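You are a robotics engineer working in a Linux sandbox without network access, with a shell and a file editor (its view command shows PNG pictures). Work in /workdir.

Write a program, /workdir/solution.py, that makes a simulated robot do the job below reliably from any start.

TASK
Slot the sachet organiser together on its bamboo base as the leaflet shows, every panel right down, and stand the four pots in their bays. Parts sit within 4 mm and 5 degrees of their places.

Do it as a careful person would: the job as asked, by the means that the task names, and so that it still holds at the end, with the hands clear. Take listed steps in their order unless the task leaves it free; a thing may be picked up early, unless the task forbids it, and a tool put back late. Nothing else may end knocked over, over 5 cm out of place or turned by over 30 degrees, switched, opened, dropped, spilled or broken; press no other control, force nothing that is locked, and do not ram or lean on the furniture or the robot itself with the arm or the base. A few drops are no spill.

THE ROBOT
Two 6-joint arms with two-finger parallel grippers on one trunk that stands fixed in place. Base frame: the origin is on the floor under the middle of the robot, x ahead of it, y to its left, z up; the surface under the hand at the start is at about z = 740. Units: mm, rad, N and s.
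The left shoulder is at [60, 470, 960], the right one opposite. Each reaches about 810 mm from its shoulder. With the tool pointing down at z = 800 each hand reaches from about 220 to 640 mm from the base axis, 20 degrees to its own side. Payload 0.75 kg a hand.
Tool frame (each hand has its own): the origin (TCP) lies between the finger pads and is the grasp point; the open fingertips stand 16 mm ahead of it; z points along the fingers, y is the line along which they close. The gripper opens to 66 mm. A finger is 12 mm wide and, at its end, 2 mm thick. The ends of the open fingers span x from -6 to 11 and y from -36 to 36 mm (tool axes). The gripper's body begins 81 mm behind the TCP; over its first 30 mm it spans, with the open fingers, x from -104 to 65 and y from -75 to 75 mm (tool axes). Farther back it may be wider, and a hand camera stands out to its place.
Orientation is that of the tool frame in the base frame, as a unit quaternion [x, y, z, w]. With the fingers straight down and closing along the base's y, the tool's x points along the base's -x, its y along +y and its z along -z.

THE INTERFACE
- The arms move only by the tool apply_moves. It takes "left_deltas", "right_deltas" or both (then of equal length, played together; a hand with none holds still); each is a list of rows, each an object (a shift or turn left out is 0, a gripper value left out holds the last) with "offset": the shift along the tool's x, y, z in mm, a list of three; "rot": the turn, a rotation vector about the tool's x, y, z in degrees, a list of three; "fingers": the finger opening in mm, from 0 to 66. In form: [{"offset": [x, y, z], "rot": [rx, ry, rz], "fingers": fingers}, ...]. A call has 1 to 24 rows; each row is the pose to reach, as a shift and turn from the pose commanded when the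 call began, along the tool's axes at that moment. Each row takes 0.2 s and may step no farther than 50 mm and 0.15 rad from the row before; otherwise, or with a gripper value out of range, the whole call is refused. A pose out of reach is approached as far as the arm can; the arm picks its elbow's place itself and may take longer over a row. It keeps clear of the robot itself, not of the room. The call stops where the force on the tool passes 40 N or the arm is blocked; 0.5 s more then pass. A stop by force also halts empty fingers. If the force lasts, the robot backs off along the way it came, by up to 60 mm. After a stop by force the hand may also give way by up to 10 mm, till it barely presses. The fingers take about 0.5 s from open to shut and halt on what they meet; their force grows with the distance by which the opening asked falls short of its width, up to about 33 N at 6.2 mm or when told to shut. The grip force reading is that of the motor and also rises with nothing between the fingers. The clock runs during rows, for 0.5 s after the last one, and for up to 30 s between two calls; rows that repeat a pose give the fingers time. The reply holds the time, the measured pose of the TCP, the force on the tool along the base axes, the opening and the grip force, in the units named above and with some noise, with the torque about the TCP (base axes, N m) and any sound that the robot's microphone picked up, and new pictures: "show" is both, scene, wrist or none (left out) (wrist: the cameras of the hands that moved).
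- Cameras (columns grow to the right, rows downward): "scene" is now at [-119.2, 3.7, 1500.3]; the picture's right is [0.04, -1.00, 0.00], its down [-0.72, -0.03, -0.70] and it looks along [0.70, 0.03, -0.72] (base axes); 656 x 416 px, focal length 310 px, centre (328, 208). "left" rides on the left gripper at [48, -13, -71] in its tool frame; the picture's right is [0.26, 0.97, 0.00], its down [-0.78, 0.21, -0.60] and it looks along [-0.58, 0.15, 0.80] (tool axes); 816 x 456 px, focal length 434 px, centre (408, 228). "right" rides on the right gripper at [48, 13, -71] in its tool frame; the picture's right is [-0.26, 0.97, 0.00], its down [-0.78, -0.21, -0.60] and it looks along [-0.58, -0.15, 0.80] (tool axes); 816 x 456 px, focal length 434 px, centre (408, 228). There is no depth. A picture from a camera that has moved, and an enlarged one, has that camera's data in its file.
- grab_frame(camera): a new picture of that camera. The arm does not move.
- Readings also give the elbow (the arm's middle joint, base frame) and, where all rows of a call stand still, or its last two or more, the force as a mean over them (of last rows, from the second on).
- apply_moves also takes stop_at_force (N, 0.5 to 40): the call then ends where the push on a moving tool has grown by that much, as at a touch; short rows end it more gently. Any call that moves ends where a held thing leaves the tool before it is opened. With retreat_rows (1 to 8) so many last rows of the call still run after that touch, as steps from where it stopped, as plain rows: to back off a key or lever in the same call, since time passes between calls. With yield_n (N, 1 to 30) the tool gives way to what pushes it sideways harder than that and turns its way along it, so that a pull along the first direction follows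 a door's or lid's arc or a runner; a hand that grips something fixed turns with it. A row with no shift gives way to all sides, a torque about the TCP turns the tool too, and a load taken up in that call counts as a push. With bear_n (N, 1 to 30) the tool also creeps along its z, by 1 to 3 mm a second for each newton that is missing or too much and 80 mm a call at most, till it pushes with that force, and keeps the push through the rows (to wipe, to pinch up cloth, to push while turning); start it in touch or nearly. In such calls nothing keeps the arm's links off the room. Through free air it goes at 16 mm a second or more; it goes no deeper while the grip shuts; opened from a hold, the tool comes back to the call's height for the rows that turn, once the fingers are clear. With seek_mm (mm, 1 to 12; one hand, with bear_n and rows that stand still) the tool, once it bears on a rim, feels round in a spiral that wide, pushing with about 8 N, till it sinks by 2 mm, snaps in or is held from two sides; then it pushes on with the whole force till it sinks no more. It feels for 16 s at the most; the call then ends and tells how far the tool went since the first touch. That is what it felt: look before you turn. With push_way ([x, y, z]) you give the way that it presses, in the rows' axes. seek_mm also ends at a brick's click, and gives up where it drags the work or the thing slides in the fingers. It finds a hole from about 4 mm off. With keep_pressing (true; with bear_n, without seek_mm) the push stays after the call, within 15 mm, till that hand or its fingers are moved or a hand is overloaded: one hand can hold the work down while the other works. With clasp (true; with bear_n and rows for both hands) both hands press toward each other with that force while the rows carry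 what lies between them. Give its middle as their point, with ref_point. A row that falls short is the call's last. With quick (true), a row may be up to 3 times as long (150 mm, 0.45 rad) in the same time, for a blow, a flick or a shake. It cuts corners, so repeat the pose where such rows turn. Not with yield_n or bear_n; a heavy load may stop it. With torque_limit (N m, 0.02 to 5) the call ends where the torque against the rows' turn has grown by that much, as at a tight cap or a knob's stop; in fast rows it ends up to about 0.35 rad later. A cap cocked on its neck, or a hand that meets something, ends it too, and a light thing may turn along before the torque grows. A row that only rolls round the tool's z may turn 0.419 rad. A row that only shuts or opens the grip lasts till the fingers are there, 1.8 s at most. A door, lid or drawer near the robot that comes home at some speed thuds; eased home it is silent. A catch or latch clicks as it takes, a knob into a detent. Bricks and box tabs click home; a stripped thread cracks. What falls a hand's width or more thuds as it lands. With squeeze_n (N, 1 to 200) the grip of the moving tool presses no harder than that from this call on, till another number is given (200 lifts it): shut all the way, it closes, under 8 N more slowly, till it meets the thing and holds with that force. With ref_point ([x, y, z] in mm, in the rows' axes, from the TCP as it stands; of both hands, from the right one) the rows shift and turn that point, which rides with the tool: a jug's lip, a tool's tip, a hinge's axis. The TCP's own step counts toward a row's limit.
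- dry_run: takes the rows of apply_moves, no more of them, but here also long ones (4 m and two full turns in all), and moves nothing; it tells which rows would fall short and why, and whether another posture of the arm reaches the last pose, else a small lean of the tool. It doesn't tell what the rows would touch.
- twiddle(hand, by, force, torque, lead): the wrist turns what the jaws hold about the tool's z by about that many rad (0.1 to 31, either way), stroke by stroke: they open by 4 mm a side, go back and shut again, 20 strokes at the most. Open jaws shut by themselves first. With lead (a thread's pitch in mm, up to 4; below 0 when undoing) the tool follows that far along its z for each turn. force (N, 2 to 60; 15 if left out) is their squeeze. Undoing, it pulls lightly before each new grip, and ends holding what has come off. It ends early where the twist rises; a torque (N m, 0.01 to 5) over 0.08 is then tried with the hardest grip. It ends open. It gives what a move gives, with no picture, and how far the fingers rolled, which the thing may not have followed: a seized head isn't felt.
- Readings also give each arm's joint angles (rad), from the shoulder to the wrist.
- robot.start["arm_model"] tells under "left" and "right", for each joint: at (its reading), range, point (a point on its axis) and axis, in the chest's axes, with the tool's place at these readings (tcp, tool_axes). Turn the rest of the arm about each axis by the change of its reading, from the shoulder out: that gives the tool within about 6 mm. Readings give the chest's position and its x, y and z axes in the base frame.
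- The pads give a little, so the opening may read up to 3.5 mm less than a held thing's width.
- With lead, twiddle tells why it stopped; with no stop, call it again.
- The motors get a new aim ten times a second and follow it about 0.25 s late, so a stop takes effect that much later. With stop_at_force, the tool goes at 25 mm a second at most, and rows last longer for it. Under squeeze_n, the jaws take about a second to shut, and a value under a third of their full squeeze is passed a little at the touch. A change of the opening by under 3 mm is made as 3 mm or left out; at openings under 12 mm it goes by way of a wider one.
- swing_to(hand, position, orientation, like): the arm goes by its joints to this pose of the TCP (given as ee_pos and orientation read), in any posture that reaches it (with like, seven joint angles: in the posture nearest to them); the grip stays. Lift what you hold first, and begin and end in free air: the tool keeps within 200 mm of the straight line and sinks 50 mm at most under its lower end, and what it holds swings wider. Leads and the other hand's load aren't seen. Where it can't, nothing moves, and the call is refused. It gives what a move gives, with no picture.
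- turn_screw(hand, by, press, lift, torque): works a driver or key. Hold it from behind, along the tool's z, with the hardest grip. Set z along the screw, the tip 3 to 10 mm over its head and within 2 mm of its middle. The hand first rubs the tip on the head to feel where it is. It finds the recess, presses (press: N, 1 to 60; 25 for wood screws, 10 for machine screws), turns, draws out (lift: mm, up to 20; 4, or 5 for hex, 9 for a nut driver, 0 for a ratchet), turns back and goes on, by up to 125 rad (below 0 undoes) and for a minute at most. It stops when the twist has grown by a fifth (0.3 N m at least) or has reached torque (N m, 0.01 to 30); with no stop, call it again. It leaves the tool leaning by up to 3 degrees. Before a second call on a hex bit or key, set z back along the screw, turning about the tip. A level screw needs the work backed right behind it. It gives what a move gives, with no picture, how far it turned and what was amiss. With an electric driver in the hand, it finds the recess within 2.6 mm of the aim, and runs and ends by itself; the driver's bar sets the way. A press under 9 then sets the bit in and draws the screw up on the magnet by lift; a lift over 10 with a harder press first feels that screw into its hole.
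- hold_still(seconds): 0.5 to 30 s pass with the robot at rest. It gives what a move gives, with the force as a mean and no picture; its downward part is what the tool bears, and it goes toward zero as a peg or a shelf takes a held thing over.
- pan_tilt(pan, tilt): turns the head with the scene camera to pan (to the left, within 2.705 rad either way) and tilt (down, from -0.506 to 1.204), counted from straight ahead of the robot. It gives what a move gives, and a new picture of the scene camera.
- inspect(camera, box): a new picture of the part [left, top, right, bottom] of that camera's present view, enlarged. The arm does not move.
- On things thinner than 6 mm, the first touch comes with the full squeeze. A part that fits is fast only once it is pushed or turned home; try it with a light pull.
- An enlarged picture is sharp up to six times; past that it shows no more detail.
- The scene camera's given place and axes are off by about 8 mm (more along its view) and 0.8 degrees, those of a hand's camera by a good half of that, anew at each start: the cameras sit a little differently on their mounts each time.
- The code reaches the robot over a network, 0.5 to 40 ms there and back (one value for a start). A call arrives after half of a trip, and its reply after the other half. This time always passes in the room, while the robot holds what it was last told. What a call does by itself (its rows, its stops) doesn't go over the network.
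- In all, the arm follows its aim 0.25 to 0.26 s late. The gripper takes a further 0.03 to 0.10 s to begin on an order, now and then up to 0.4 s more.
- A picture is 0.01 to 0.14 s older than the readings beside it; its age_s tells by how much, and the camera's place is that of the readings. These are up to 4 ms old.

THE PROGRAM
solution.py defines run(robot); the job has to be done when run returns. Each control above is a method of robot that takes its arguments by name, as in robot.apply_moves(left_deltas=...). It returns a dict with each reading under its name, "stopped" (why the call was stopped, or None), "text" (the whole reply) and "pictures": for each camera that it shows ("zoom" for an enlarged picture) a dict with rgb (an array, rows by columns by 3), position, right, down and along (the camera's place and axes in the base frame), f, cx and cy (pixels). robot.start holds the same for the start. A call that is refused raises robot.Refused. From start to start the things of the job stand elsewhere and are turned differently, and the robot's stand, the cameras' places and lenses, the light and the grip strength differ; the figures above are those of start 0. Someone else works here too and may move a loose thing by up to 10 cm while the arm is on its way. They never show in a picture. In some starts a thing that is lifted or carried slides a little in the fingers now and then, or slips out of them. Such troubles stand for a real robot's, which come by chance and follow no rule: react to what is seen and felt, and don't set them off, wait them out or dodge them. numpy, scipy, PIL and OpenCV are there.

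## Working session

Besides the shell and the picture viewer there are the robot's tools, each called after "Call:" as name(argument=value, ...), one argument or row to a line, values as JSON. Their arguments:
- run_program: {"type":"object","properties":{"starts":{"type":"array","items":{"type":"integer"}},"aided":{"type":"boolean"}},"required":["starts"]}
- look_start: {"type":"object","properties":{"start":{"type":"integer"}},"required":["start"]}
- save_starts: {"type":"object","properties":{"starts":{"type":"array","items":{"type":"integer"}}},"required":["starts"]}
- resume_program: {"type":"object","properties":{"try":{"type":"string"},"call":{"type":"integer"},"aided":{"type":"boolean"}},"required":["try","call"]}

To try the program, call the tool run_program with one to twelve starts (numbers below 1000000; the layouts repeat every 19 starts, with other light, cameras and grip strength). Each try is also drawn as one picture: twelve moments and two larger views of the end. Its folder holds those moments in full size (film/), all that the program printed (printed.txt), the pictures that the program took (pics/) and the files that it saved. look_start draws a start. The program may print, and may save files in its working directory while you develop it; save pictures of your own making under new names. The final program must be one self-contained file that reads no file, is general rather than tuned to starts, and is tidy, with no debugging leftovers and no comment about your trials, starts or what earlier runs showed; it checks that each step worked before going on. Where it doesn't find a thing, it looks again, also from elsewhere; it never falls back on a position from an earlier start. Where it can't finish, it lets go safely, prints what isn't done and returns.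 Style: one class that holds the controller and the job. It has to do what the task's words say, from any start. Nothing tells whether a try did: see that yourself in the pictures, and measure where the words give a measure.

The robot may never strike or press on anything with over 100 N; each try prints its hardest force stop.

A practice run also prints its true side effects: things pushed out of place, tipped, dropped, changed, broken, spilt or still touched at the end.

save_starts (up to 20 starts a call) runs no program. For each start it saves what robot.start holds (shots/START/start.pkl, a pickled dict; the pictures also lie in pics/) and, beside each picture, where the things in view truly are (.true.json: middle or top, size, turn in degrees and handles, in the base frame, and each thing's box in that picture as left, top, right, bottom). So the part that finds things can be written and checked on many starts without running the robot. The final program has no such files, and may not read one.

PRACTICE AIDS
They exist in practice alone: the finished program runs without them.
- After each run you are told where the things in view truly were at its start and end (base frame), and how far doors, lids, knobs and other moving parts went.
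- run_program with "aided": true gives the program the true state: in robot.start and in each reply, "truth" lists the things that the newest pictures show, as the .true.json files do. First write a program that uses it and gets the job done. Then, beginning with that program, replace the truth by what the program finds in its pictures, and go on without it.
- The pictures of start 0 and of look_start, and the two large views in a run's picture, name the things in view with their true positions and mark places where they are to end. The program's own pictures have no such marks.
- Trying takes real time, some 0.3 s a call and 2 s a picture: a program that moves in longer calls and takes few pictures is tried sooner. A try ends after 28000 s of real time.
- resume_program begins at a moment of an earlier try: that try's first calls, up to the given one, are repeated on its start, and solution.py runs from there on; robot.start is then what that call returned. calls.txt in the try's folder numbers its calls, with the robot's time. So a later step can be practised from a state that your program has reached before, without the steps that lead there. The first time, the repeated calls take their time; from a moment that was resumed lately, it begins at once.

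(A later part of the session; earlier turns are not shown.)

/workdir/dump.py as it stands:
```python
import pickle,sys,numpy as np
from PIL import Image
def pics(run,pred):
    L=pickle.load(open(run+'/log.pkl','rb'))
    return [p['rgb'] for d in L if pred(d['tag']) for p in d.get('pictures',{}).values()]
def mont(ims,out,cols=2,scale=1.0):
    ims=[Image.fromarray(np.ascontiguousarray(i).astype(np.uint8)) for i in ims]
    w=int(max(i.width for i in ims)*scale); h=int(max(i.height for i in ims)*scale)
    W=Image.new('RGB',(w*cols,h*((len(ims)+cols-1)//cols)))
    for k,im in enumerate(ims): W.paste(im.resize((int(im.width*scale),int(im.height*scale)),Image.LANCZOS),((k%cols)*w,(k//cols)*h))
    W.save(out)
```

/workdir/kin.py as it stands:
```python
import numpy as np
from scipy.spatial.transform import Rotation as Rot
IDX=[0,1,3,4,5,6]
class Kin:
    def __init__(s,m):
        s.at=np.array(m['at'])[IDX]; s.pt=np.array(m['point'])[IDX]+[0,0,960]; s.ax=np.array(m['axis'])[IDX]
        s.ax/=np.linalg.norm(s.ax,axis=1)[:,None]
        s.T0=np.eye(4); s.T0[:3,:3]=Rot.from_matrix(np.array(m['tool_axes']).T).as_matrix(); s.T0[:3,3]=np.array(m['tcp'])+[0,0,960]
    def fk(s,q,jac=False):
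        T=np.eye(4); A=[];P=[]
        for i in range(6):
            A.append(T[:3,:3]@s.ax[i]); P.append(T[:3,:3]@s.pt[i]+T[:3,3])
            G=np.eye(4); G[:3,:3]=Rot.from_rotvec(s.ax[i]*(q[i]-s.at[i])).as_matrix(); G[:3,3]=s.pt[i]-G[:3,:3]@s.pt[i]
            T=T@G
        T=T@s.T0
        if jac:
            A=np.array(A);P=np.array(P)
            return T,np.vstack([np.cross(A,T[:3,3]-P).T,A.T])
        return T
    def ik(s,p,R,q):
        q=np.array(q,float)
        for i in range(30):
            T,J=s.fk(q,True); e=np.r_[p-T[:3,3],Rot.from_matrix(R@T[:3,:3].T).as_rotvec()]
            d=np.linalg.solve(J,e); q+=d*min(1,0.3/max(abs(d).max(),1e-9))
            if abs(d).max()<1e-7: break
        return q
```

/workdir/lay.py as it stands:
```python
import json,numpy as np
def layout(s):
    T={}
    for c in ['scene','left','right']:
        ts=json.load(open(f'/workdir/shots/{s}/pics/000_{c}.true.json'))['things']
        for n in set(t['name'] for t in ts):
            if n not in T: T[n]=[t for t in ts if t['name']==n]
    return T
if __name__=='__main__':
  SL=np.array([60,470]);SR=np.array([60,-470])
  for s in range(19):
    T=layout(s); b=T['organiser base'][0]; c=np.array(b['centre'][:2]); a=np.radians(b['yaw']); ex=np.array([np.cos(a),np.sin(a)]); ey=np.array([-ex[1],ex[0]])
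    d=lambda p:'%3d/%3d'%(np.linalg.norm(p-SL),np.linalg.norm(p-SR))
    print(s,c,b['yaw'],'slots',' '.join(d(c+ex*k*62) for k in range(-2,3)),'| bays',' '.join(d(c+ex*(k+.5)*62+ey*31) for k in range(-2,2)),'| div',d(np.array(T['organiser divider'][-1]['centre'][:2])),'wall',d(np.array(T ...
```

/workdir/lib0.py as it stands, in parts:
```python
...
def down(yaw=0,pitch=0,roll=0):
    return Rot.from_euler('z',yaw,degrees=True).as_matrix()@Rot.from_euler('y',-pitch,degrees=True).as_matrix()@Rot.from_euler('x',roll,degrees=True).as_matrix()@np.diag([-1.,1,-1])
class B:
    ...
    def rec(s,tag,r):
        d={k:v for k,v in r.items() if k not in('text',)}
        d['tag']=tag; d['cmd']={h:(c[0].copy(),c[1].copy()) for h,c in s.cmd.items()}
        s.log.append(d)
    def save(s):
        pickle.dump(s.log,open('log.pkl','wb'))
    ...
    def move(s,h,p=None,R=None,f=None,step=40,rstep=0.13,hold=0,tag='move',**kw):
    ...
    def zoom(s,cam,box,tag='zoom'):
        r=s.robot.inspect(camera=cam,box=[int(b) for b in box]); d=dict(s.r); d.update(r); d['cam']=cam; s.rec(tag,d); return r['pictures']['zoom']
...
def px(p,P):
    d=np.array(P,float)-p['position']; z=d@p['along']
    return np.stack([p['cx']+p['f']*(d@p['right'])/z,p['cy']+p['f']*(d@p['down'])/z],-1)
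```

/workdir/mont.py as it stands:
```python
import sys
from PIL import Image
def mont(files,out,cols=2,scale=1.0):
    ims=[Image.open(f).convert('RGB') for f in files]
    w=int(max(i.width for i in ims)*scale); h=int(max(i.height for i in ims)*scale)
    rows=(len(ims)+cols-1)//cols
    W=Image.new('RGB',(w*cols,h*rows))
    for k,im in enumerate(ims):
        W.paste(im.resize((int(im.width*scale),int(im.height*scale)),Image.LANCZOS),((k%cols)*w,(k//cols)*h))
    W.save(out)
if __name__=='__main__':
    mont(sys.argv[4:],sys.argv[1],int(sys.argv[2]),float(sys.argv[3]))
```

View /workdir/pics/m1.png

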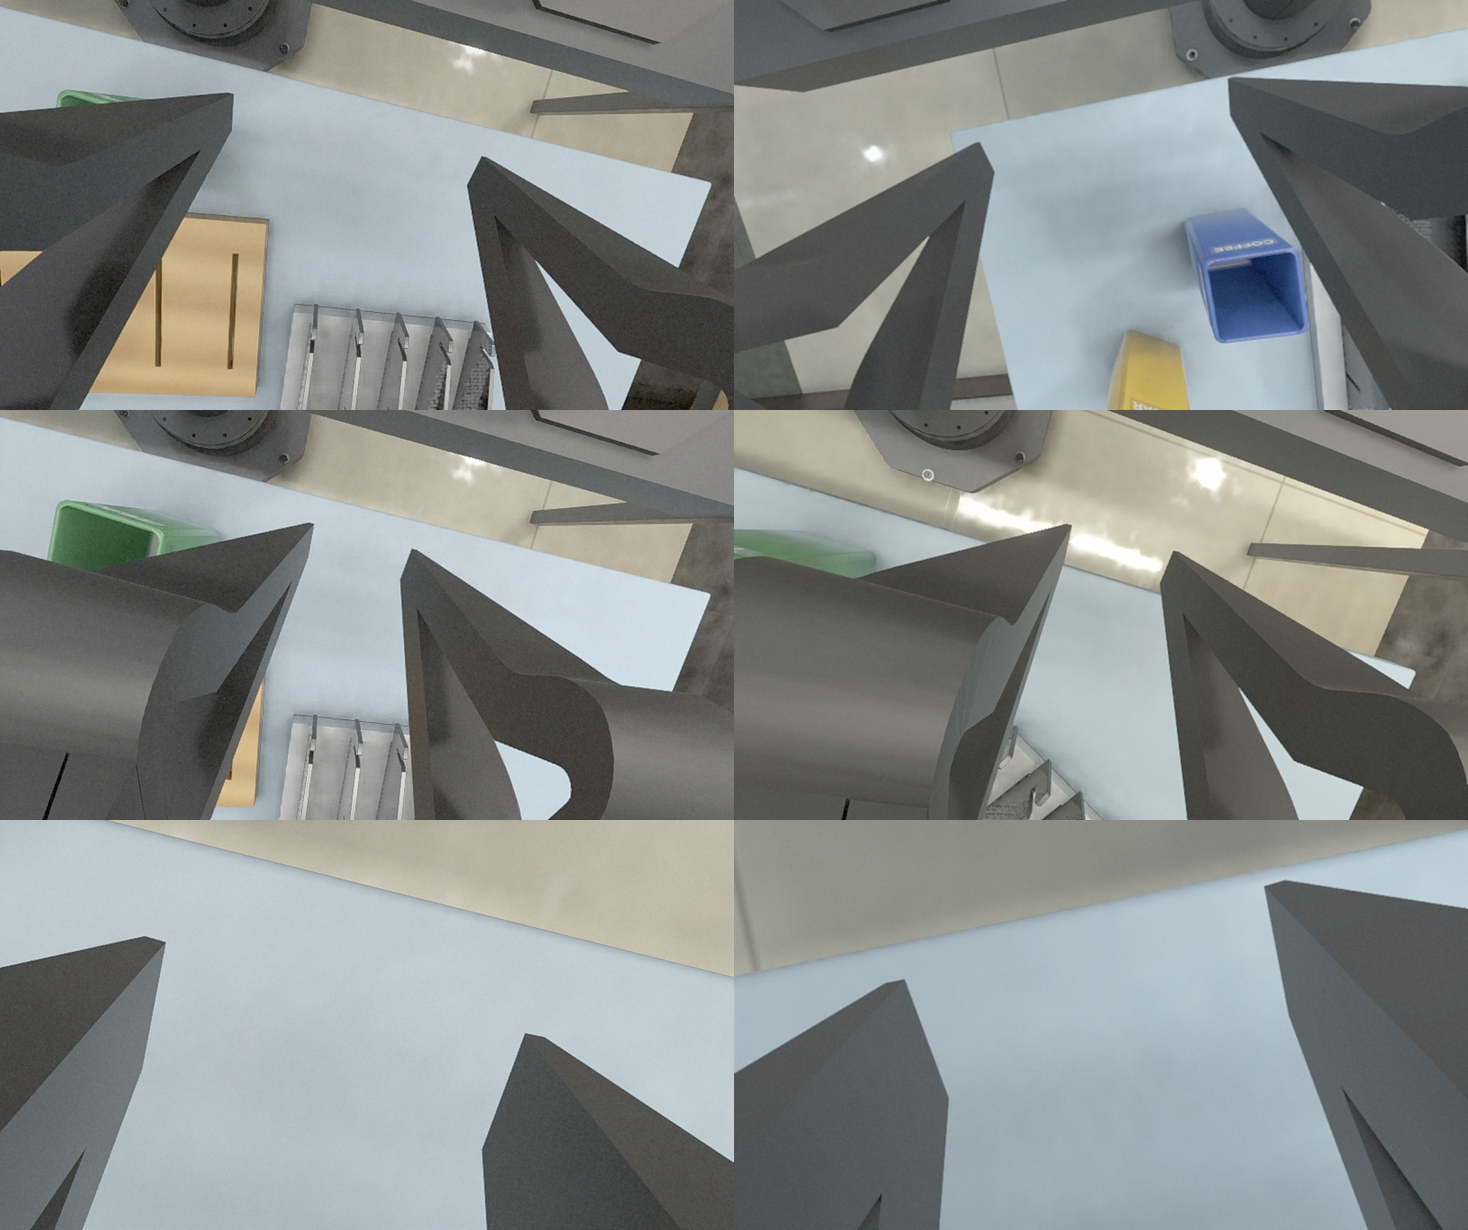

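View /workdir/pics/m2.png

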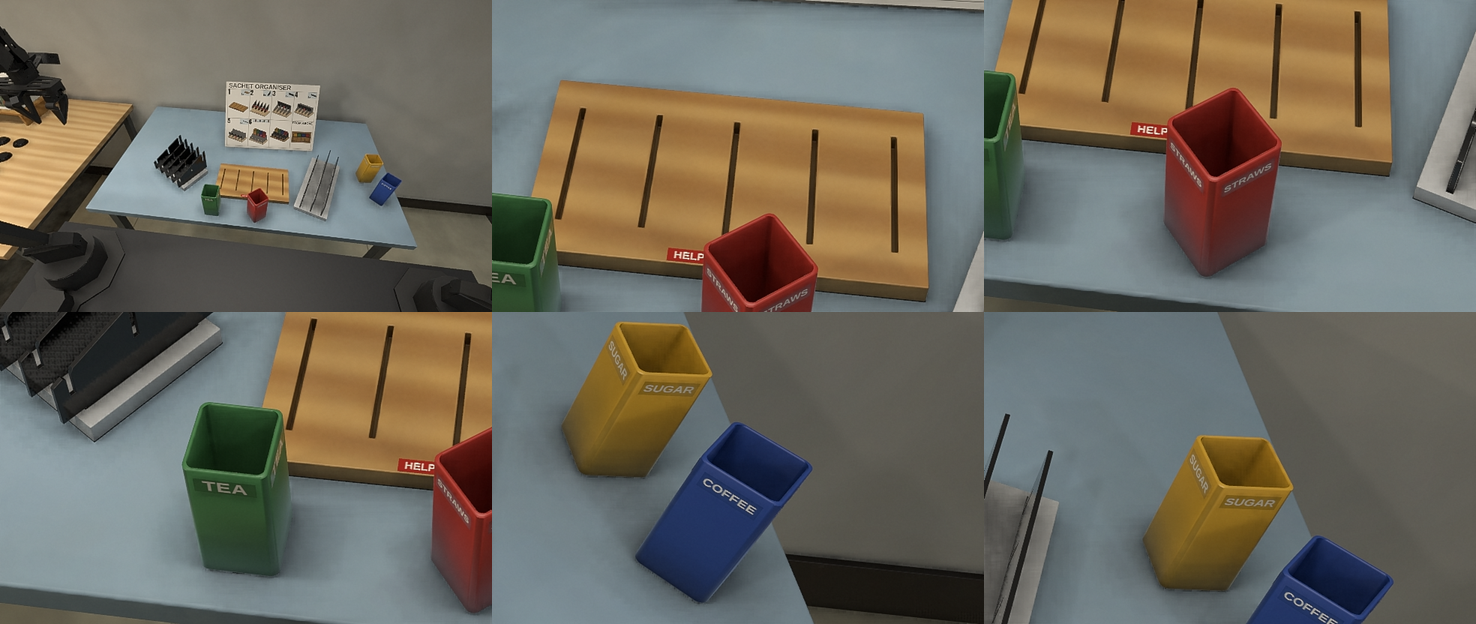

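```bash
cd /workdir
cat > solution.py <<'E'
import sys,os,time; sys.path.insert(0,'/workdir')
from lib0 import *
def run(robot):
    b=B(robot)
    park={'left':[280,560,1130],'right':[280,-560,1130]}
    for h in park:
        b.move(h,[*b.cmd[h][0][:2],1060]); b.move(h,park[h],down())
    b.r=robot.pan_tilt(pan=0.08,tilt=0.82); b.rec('pt',b.r); sc=b.r['pictures']['scene']
    T={t['name']:np.array(t['centre']) for t in b.r['truth']+b.truth}
    c=T['organiser base']
    P={'base':(c,1.1),'div':(np.mean([t['centre'] for t in b.r['truth'] if t['name']=='organiser divider'],0),1.1),'wall':(T['tall organiser wall']-[20,0,10],1.5),'leaf':(c+[260,0,110],1.9)}
    for n in T:
        if 'pot' in n: P[n]=(T[n],1.0)
    for n,(p,w) in P.items():
        q=px(sc,p); b.zoom('scene',[q[0]-55*w,q[1]-35*w,q[0]+55*w,q[1]+35*w],tag='z '+n)
    b.save()
E
```

```text
(no output)
```

Call:
run_program(
  starts=[19,20,21,22,23,24,25,26,27,28],
  aided=true,
)

```text
start 19: the program ran to its end; ended at 9 s after 13 calls; force stops 0; side effects: none; picture: runs/010_start19/film.png
truly, at the start (base frame, mm): organiser base middle [453.0, 147.0, 749.0], turned -83.0 degrees; organiser divider middle [483.0, 497.0, 800.0], turned -86.0 degrees; organiser divider middle [485.0, 459.0, 800.0], turned -86.0 degrees; organiser divider middle [487.0, 421.0, 800.0], turned -86.0 degrees; organiser divider middle [490.0, 383.0, 800.0], turned -86.0 degrees; organiser divider middle [492.0, 345.0, 800.0], turned -86.0 degrees; notched organiser wall middle [435.0, -105.0, 767.0], turned 0.0 degrees; low organiser wall middle [435.0, -185.0, 778.0], turned 0.0 degrees; tall organiser wall middle [435.0, -145.0, 790.0], turned 0.0 degrees; yellow sugar pot middle [476.0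, -358.0, 799.0], turned 63.0 degrees; green tea pot middle [301.0, 203.0, 799.0], turned -95.0 degrees; blue coffee pot middle [368.0, -274.0, 799.0], turned 91.0 degrees; red straw pot middle [298.0, -32.0, 799.0], turned -17.0 degrees; wall holder middle [435.0, -145.0, 748.0], turned -90.0 degrees; divider holder middle [487.0, 421.0, 749.0], turned -86.0 degrees
truly, at the end (base frame, mm): organiser base middle [453.0, 147.0, 749.0], turned -83.0 degrees; organiser divider middle [483.0, 497.0, 800.0], turned -86.0 degrees; organiser divider middle [485.0, 459.0, 800.0], turned -86.0 degrees; organiser divider middle [487.0, 421.0, 800.0], turned -86.0 degrees; organiser divider middle [490.0, 383.0, 800.0], turned -86.0 degrees; organiser divider middle [492.0, 345.0, 800.0], turned -86.0 degrees; notched organiser wall middle [435.0, -105.0, 767.0], turned 0.0 degrees; low organiser wall middle [435.0, -185.0, 778.0], turned 0.0 degrees; tall organiser wall middle [435.0, -145.0, 790.0], turned 0.0 degrees; yellow sugar pot middle [476.0, -358.0, 799.0], turned 63.0 degrees; green tea pot middle [301.0, 203.0, 799.0], turned -95.0 degrees; blue coffee pot middle [368.0, -274.0, 799.0], turned 91.0 degrees; red straw pot middle [298.0, -32.0, 799.0], turned -17.0 degrees

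start 20: the program ran to its end; ended at 9 s after 13 calls; force stops 0; side effects: none; picture: runs/010_start20/film.png
truly, at the start (base frame, mm): organiser base middle [477.0, 37.0, 749.0], turned -89.0 degrees; organiser divider middle [552.0, 411.0, 800.0], turned -124.0 degrees; organiser divider middle [531.0, 379.0, 800.0], turned -124.0 degrees; organiser divider middle [510.0, 348.0, 800.0], turned -124.0 degrees; organiser divider middle [488.0, 316.0, 800.0], turned -124.0 degrees; organiser divider middle [467.0, 285.0, 800.0], turned -124.0 degrees; notched organiser wall middle [508.0, -197.0, 767.0], turned -19.0 degrees; low organiser wall middle [483.0, -272.0, 778.0], turned -19.0 degrees; tall organiser wall middle [496.0, -235.0, 790.0], turned -19.0 degrees; yellow sugar pot middle [572.0, -436.0, 799.0], turned 94.0 degrees; green tea pot middle [335.0, 173.0, 799.0], turned 0.0 degrees; blue coffee pot middle [468.0, -470.0, 799.0], turned 48.0 degrees; red straw pot middle [334.0, 9.0, 799.0], turned 128.0 degrees; wall holder middle [496.0, -235.0, 748.0], turned -109.0 degrees; divider holder middle [510.0, 348.0, 749.0], turned -124.0 degrees
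truly, at the end (base frame, mm): organiser base middle [477.0, 37.0, 749.0], turned -89.0 degrees; organiser divider middle [552.0, 411.0, 800.0], turned -124.0 degrees; organiser divider middle [531.0, 379.0, 800.0], turned -124.0 degrees; organiser divider middle [510.0, 348.0, 800.0], turned -124.0 degrees; organiser divider middle [488.0, 316.0, 800.0], turned -124.0 degrees; organiser divider middle [467.0, 285.0, 800.0], turned -124.0 degrees; notched organiser wall middle [508.0, -197.0, 767.0], turned -19.0 degrees; low organiser wall middle [483.0, -272.0, 778.0], turned -19.0 degrees; tall organiser wall middle [496.0, -235.0, 790.0], turned -19.0 degrees; yellow sugar pot middle [572.0, -436.0, 799.0], turned 94.0 degrees; green tea pot middle [335.0, 173.0, 799.0], turned 0.0 degrees; blue coffee pot middle [468.0, -470.0, 799.0], turned 48.0 degrees; red straw pot middle [334.0, 9.0, 799.0], turned 128.0 degrees

start 21: the program ran to its end; ended at 9 s after 13 calls; force stops 0; side effects: none; picture: runs/010_start21/film.png
truly, at the start (base frame, mm): organiser base middle [521.0, 94.0, 749.0], turned -78.0 degrees; organiser divider middle [409.0, 495.0, 800.0], turned -77.0 degrees; organiser divider middle [418.0, 458.0, 800.0], turned -77.0 degrees; organiser divider middle [427.0, 421.0, 800.0], turned -77.0 degrees; organiser divider middle [435.0, 384.0, 800.0], turned -77.0 degrees; organiser divider middle [444.0, 347.0, 800.0], turned -77.0 degrees; notched organiser wall middle [555.0, -124.0, 767.0], turned 2.0 degrees; low organiser wall middle [558.0, -204.0, 778.0], turned 2.0 degrees; tall organiser wall middle [557.0, -164.0, 790.0], turned 2.0 degrees; yellow sugar pot middle [545.0, -309.0, 799.0], turned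 74.0 degrees; green tea pot middle [333.0, 192.0, 799.0], turned -99.0 degrees; blue coffee pot middle [410.0, -377.0, 799.0], turned -151.0 degrees; red straw pot middle [347.0, 98.0, 799.0], turned -63.0 degrees; divider holder middle [427.0, 421.0, 749.0], turned -77.0 degrees; wall holder middle [557.0, -164.0, 748.0], turned -88.0 degrees
truly, at the end (base frame, mm): organiser base middle [521.0, 94.0, 749.0], turned -78.0 degrees; organiser divider middle [409.0, 495.0, 800.0], turned -77.0 degrees; organiser divider middle [418.0, 458.0, 800.0], turned -77.0 degrees; organiser divider middle [427.0, 421.0, 800.0], turned -77.0 degrees; organiser divider middle [435.0, 384.0, 800.0], turned -77.0 degrees; organiser divider middle [444.0, 347.0, 800.0], turned -77.0 degrees; notched organiser wall middle [555.0, -124.0, 767.0], turned 2.0 degrees; low organiser wall middle [558.0, -204.0, 778.0], turned 2.0 degrees; tall organiser wall middle [557.0, -164.0, 790.0], turned 2.0 degrees; yellow sugar pot middle [545.0, -309.0, 799.0], turned 74.0 degrees; green tea pot middle [333.0, 192.0, 799.0], turned -99.0 degrees; blue coffee pot middle [410.0, -377.0, 799.0], turned -151.0 degrees; red straw pot middle [347.0, 98.0, 799.0], turned -63.0 degrees; divider holder middle [427.0, 421.0, 749.0], turned -77.0 degrees

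start 22: the program ran to its end; ended at 6 s after 13 calls; force stops 0; side effects: none; picture: runs/010_start22/film.png
truly, at the start (base frame, mm): organiser base middle [489.0, 161.0, 749.0], turned -94.0 degrees; organiser divider middle [529.0, 558.0, 800.0], turned -81.0 degrees; organiser divider middle [535.0, 521.0, 800.0], turned -81.0 degrees; organiser divider middle [541.0, 483.0, 800.0], turned -81.0 degrees; organiser divider middle [546.0, 445.0, 800.0], turned -81.0 degrees; organiser divider middle [552.0, 408.0, 800.0], turned -81.0 degrees; notched organiser wall middle [527.0, -68.0, 767.0], turned 6.0 degrees; low organiser wall middle [536.0, -148.0, 778.0], turned 6.0 degrees; tall organiser wall middle [532.0, -108.0, 790.0], turned 6.0 degrees; yellow sugar pot middle [589.0, -250.0, 799.0], turned 24.0 degrees; green tea pot middle [330.0, 157.0, 799.0], turned -162.0 degrees; blue coffee pot middle [456.0, -288.0, 799.0], turned -127.0 degrees; red straw pot middle [326.0, 25.0, 799.0], turned 55.0 degrees; divider holder middle [541.0, 483.0, 749.0], turned -81.0 degrees
truly, at the end (base frame, mm): organiser base middle [489.0, 161.0, 749.0], turned -94.0 degrees; organiser divider middle [529.0, 558.0, 800.0], turned -81.0 degrees; organiser divider middle [535.0, 521.0, 800.0], turned -81.0 degrees; organiser divider middle [541.0, 483.0, 800.0], turned -81.0 degrees; organiser divider middle [546.0, 445.0, 800.0], turned -81.0 degrees; organiser divider middle [552.0, 408.0, 800.0], turned -81.0 degrees; notched organiser wall middle [527.0, -68.0, 767.0], turned 6.0 degrees; low organiser wall middle [536.0, -148.0, 778.0], turned 6.0 degrees; tall organiser wall middle [532.0, -108.0, 790.0], turned 6.0 degrees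; yellow sugar pot middle [589.0, -250.0, 799.0], turned 24.0 degrees; green tea pot middle [330.0, 157.0, 799.0], turned -162.0 degrees; blue coffee pot middle [456.0, -288.0, 799.0], turned -127.0 degrees; red straw pot middle [326.0, 25.0, 799.0], turned 55.0 degrees

start 23: the program ran to its end; ended at 8 s after 13 calls; force stops 0; side effects: none; picture: runs/010_start23/film.png
truly, at the start (base frame, mm): organiser base middle [492.0, 23.0, 749.0], turned -59.0 degrees; organiser divider middle [439.0, 399.0, 800.0], turned -106.0 degrees; organiser divider middle [428.0, 363.0, 800.0], turned -106.0 degrees; organiser divider middle [418.0, 326.0, 800.0], turned -106.0 degrees; organiser divider middle [407.0, 290.0, 800.0], turned -106.0 degrees; organiser divider middle [396.0, 253.0, 800.0], turned -106.0 degrees; notched organiser wall middle [434.0, -225.0, 767.0], turned -3.0 degrees; low organiser wall middle [429.0, -305.0, 778.0], turned -3.0 degrees; tall organiser wall middle [431.0, -265.0, 790.0], turned -3.0 degrees; yellow sugar pot middle [599.0, -410.0, 799.0], turned 174.0 degrees; green tea pot middle [289.0, 14.0, 799.0], turned -36.0 degrees; blue coffee pot middle [460.0, -481.0, 799.0], turned 16.0 degrees; red straw pot middle [293.0, -120.0, 799.0], turned -162.0 degrees; wall holder middle [431.0, -265.0, 748.0], turned -93.0 degrees; divider holder middle [418.0, 326.0, 749.0], turned -106.0 degrees
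truly, at the end (base frame, mm): organiser base middle [492.0, 23.0, 749.0], turned -59.0 degrees; organiser divider middle [439.0, 399.0, 800.0], turned -106.0 degrees; organiser divider middle [428.0, 363.0, 800.0], turned -106.0 degrees; organiser divider middle [418.0, 326.0, 800.0], turned -106.0 degrees; organiser divider middle [407.0, 290.0, 800.0], turned -106.0 degrees; organiser divider middle [396.0, 253.0, 800.0], turned -106.0 degrees; notched organiser wall middle [434.0, -225.0, 767.0], turned -3.0 degrees; low organiser wall middle [429.0, -305.0, 778.0], turned -3.0 degrees; tall organiser wall middle [431.0, -265.0, 790.0], turned -3.0 degrees; yellow sugar pot middle [599.0, -410.0, 799.0], turned 174.0 degrees; green tea pot middle [289.0, 14.0, 799.0], turned -36.0 degrees; blue coffee pot middle [460.0, -481.0, 799.0], turned 16.0 degrees; red straw pot middle [293.0, -120.0, 799.0], turned -162.0 degrees

start 24: the program ran to its end; ended at 8 s after 13 calls; force stops 0; side effects: none; picture: runs/010_start24/film.png
truly, at the start (base frame, mm): organiser base middle [440.0, 86.0, 749.0], turned -86.0 degrees; organiser divider middle [556.0, 454.0, 800.0], turned -115.0 degrees; organiser divider middle [539.0, 420.0, 800.0], turned -115.0 degrees; organiser divider middle [523.0, 385.0, 800.0], turned -115.0 degrees; organiser divider middle [507.0, 351.0, 800.0], turned -115.0 degrees; organiser divider middle [490.0, 317.0, 800.0], turned -115.0 degrees; notched organiser wall middle [405.0, -109.0, 767.0], turned 0.0 degrees; low organiser wall middle [405.0, -189.0, 778.0], turned 0.0 degrees; tall organiser wall middle [405.0, -149.0, 790.0], turned 0.0 degrees; yellow sugar pot middle [600.0, -328.0, 799.0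], turned 75.0 degrees; green tea pot middle [351.0, 284.0, 799.0], turned 180.0 degrees; blue coffee pot middle [444.0, -312.0, 799.0], turned 10.0 degrees; red straw pot middle [293.0, 20.0, 799.0], turned 156.0 degrees; wall holder middle [405.0, -149.0, 748.0], turned -90.0 degrees; divider holder middle [523.0, 385.0, 749.0], turned -115.0 degrees
truly, at the end (base frame, mm): organiser base middle [440.0, 86.0, 749.0], turned -86.0 degrees; organiser divider middle [556.0, 454.0, 800.0], turned -115.0 degrees; organiser divider middle [539.0, 420.0, 800.0], turned -115.0 degrees; organiser divider middle [523.0, 385.0, 800.0], turned -115.0 degrees; organiser divider middle [507.0, 351.0, 800.0], turned -115.0 degrees; organiser divider middle [490.0, 317.0, 800.0], turned -115.0 degrees; notched organiser wall middle [405.0, -109.0, 767.0], turned 0.0 degrees; low organiser wall middle [405.0, -189.0, 778.0], turned 0.0 degrees; tall organiser wall middle [405.0, -149.0, 790.0], turned 0.0 degrees; yellow sugar pot middle [600.0, -328.0, 799.0], turned 75.0 degrees; green tea pot middle [351.0, 284.0, 799.0], turned 180.0 degrees; blue coffee pot middle [444.0, -312.0, 799.0], turned 10.0 degrees; red straw pot middle [293.0, 20.0, 799.0], turned 156.0 degrees

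start 25: the program ran to its end; ended at 9 s after 13 calls; force stops 0; side effects: none; picture: runs/010_start25/film.png
truly, at the start (base frame, mm): organiser base middle [540.0, 119.0, 749.0], turned -76.0 degrees; organiser divider middle [483.0, 489.0, 800.0], turned -93.0 degrees; organiser divider middle [481.0, 451.0, 800.0], turned -93.0 degrees; organiser divider middle [479.0, 413.0, 800.0], turned -93.0 degrees; organiser divider middle [476.0, 375.0, 800.0], turned -93.0 degrees; organiser divider middle [474.0, 337.0, 800.0], turned -93.0 degrees; notched organiser wall middle [530.0, -104.0, 767.0], turned 3.0 degrees; low organiser wall middle [534.0, -184.0, 778.0], turned 3.0 degrees; tall organiser wall middle [532.0, -144.0, 790.0], turned 3.0 degrees; yellow sugar pot middle [678.0, -287.0, 799.0], turned -157.0 degrees; green tea pot middle [341.0, 199.0, 799.0], turned -31.0 degrees; blue coffee pot middle [374.0, -352.0, 799.0], turned 113.0 degrees; red straw pot middle [365.0, 4.0, 799.0], turned 166.0 degrees; divider holder middle [479.0, 413.0, 749.0], turned -93.0 degrees; wall holder middle [532.0, -144.0, 748.0], turned -87.0 degrees
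truly, at the end (base frame, mm): organiser base middle [540.0, 119.0, 749.0], turned -76.0 degrees; organiser divider middle [483.0, 489.0, 800.0], turned -93.0 degrees; organiser divider middle [481.0, 451.0, 800.0], turned -93.0 degrees; organiser divider middle [479.0, 413.0, 800.0], turned -93.0 degrees; organiser divider middle [476.0, 375.0, 800.0], turned -93.0 degrees; organiser divider middle [474.0, 337.0, 800.0], turned -93.0 degrees; notched organiser wall middle [530.0, -104.0, 767.0], turned 3.0 degrees; low organiser wall middle [534.0, -184.0, 778.0], turned 3.0 degrees; tall organiser wall middle [532.0, -144.0, 790.0], turned 3.0 degrees; yellow sugar pot middle [678.0, -287.0, 799.0], turned -157.0 degrees; green tea pot middle [341.0, 199.0, 799.0], turned -31.0 degrees; blue coffee pot middle [374.0, -352.0, 799.0], turned 113.0 degrees; red straw pot middle [365.0, 4.0, 799.0], turned 166.0 degrees; divider holder middle [479.0, 413.0, 749.0], turned -93.0 degrees

start 26: the program ran to its end; ended at 8 s after 13 calls; force stops 0; side effects: none; picture: runs/010_start26/film.png
truly, at the start (base frame, mm): organiser base middle [534.0, 176.0, 749.0], turned -84.0 degrees; organiser divider middle [515.0, 539.0, 800.0], turned -94.0 degrees; organiser divider middle [512.0, 501.0, 800.0], turned -94.0 degrees; organiser divider middle [510.0, 464.0, 800.0], turned -94.0 degrees; organiser divider middle [507.0, 426.0, 800.0], turned -94.0 degrees; organiser divider middle [505.0, 388.0, 800.0], turned -94.0 degrees; notched organiser wall middle [552.0, -37.0, 767.0], turned 0.0 degrees; low organiser wall middle [553.0, -117.0, 778.0], turned 0.0 degrees; tall organiser wall middle [552.0, -77.0, 790.0], turned 0.0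 degrees; yellow sugar pot middle [640.0, -233.0, 799.0], turned -156.0 degrees; green tea pot middle [363.0, 265.0, 799.0], turned -63.0 degrees; blue coffee pot middle [464.0, -226.0, 799.0], turned -90.0 degrees; red straw pot middle [366.0, 170.0, 799.0], turned -42.0 degrees; divider holder middle [510.0, 464.0, 749.0], turned -94.0 degrees; wall holder middle [552.0, -77.0, 748.0], turned -90.0 degrees
truly, at the end (base frame, mm): organiser base middle [534.0, 176.0, 749.0], turned -84.0 degrees; organiser divider middle [515.0, 539.0, 800.0], turned -94.0 degrees; organiser divider middle [512.0, 501.0, 800.0], turned -94.0 degrees; organiser divider middle [510.0, 464.0, 800.0], turned -94.0 degrees; organiser divider middle [507.0, 426.0, 800.0], turned -94.0 degrees; organiser divider middle [505.0, 388.0, 800.0], turned -94.0 degrees; notched organiser wall middle [552.0, -37.0, 767.0], turned 0.0 degrees; low organiser wall middle [553.0, -117.0, 778.0], turned 0.0 degrees; tall organiser wall middle [552.0, -77.0, 790.0], turned 0.0 degrees; yellow sugar pot middle [640.0, -233.0, 799.0], turned -156.0 degrees; green tea pot middle [363.0, 265.0, 799.0], turned -63.0 degrees; blue coffee pot middle [464.0, -226.0, 799.0], turned -90.0 degrees; red straw pot middle [366.0, 170.0, 799.0], turned -42.0 degrees

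start 27: the program ran to its end; ended at 6 s after 13 calls; force stops 0; side effects: none; picture: runs/010_start27/film.png
truly, at the start (base frame, mm): organiser base middle [535.0, 119.0, 749.0], turned -85.0 degrees; organiser divider middle [587.0, 480.0, 800.0], turned -77.0 degrees; organiser divider middle [596.0, 443.0, 800.0], turned -77.0 degrees; organiser divider middle [605.0, 406.0, 800.0], turned -77.0 degrees; organiser divider middle [613.0, 369.0, 800.0], turned -77.0 degrees; organiser divider middle [622.0, 332.0, 800.0], turned -77.0 degrees; notched organiser wall middle [567.0, -106.0, 767.0], turned 7.0 degrees; low organiser wall middle [576.0, -186.0, 778.0], turned 7.0 degrees; tall organiser wall middle [571.0, -146.0, 790.0], turned 7.0 degrees; yellow sugar pot middle [652.0, -320.0, 799.0], turned -26.0 degrees; green tea pot middle [378.0, 150.0, 799.0], turned -50.0 degrees; blue coffee pot middle [409.0, -320.0, 799.0], turned -51.0 degrees; red straw pot middle [370.0, -9.0, 799.0], turned -19.0 degrees
truly, at the end (base frame, mm): organiser base middle [535.0, 119.0, 749.0], turned -85.0 degrees; organiser divider middle [587.0, 480.0, 800.0], turned -77.0 degrees; organiser divider middle [596.0, 443.0, 800.0], turned -77.0 degrees; organiser divider middle [605.0, 406.0, 800.0], turned -77.0 degrees; organiser divider middle [613.0, 369.0, 800.0], turned -77.0 degrees; organiser divider middle [622.0, 332.0, 800.0], turned -77.0 degrees; notched organiser wall middle [567.0, -106.0, 767.0], turned 7.0 degrees; low organiser wall middle [576.0, -186.0, 778.0], turned 7.0 degrees; tall organiser wall middle [571.0, -146.0, 790.0], turned 7.0 degrees; yellow sugar pot middle [652.0, -320.0, 799.0], turned -26.0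 degrees; green tea pot middle [378.0, 150.0, 799.0], turned -50.0 degrees; blue coffee pot middle [409.0, -320.0, 799.0], turned -51.0 degrees; red straw pot middle [370.0, -9.0, 799.0], turned -19.0 degrees

start 28: the program ran to its end; ended at 8 s after 13 calls; force stops 0; side effects: none; picture: runs/010_start28/film.png
truly, at the start (base frame, mm): organiser base middle [551.0, 105.0, 749.0], turned -86.0 degrees; organiser divider middle [632.0, 475.0, 800.0], turned -109.0 degrees; organiser divider middle [619.0, 439.0, 800.0], turned -109.0 degrees; organiser divider middle [607.0, 403.0, 800.0], turned -109.0 degrees; organiser divider middle [595.0, 367.0, 800.0], turned -109.0 degrees; organiser divider middle [583.0, 331.0, 800.0], turned -109.0 degrees; notched organiser wall middle [491.0, -116.0, 767.0], turned 11.0 degrees; low organiser wall middle [506.0, -194.0, 778.0], turned 11.0 degrees; tall organiser wall middle [498.0, -155.0, 790.0], turned 11.0 degrees; yellow sugar pot middle [589.0, -305.0, 799.0], turned 105.0 degrees; green tea pot middle [358.0, 148.0, 799.0], turned 42.0 degrees; blue coffee pot middle [447.0, -334.0, 799.0], turned -25.0 degrees; red straw pot middle [394.0, -7.0, 799.0], turned -108.0 degrees; wall holder middle [498.0, -155.0, 748.0], turned -79.0 degrees
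truly, at the end (base frame, mm): organiser base middle [551.0, 105.0, 749.0], turned -86.0 degrees; organiser divider middle [632.0, 475.0, 800.0], turned -109.0 degrees; organiser divider middle [619.0, 439.0, 800.0], turned -109.0 degrees; organiser divider middle [607.0, 403.0, 800.0], turned -109.0 degrees; organiser divider middle [595.0, 367.0, 800.0], turned -109.0 degrees; organiser divider middle [583.0, 331.0, 800.0], turned -109.0 degrees; notched organiser wall middle [491.0, -116.0, 767.0], turned 11.0 degrees; low organiser wall middle [506.0, -194.0, 778.0], turned 11.0 degrees; tall organiser wall middle [498.0, -155.0, 790.0], turned 11.0 degrees; yellow sugar pot middle [589.0, -305.0, 799.0], turned 105.0 degrees; green tea pot middle [358.0, 148.0, 799.0], turned 42.0 degrees; blue coffee pot middle [447.0, -334.0, 799.0], turned -25.0 degrees; red straw pot middle [394.0, -7.0, 799.0], turned -108.0 degrees
```

```bash
cd /workdir; python3 -c "
from dump import *
R=['runs/010_start%d'%s for s in range(19,29)]
mont([pics(r,lambda t:t=='z leaf')[0] for r in R[:9]],'pics/m1.png',3,0.7)
mont([pics(r,lambda t:t=='pt')[0] for r in R[:9]],'pics/m2.png',3,0.75)
"
```

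```text
(no output)
```

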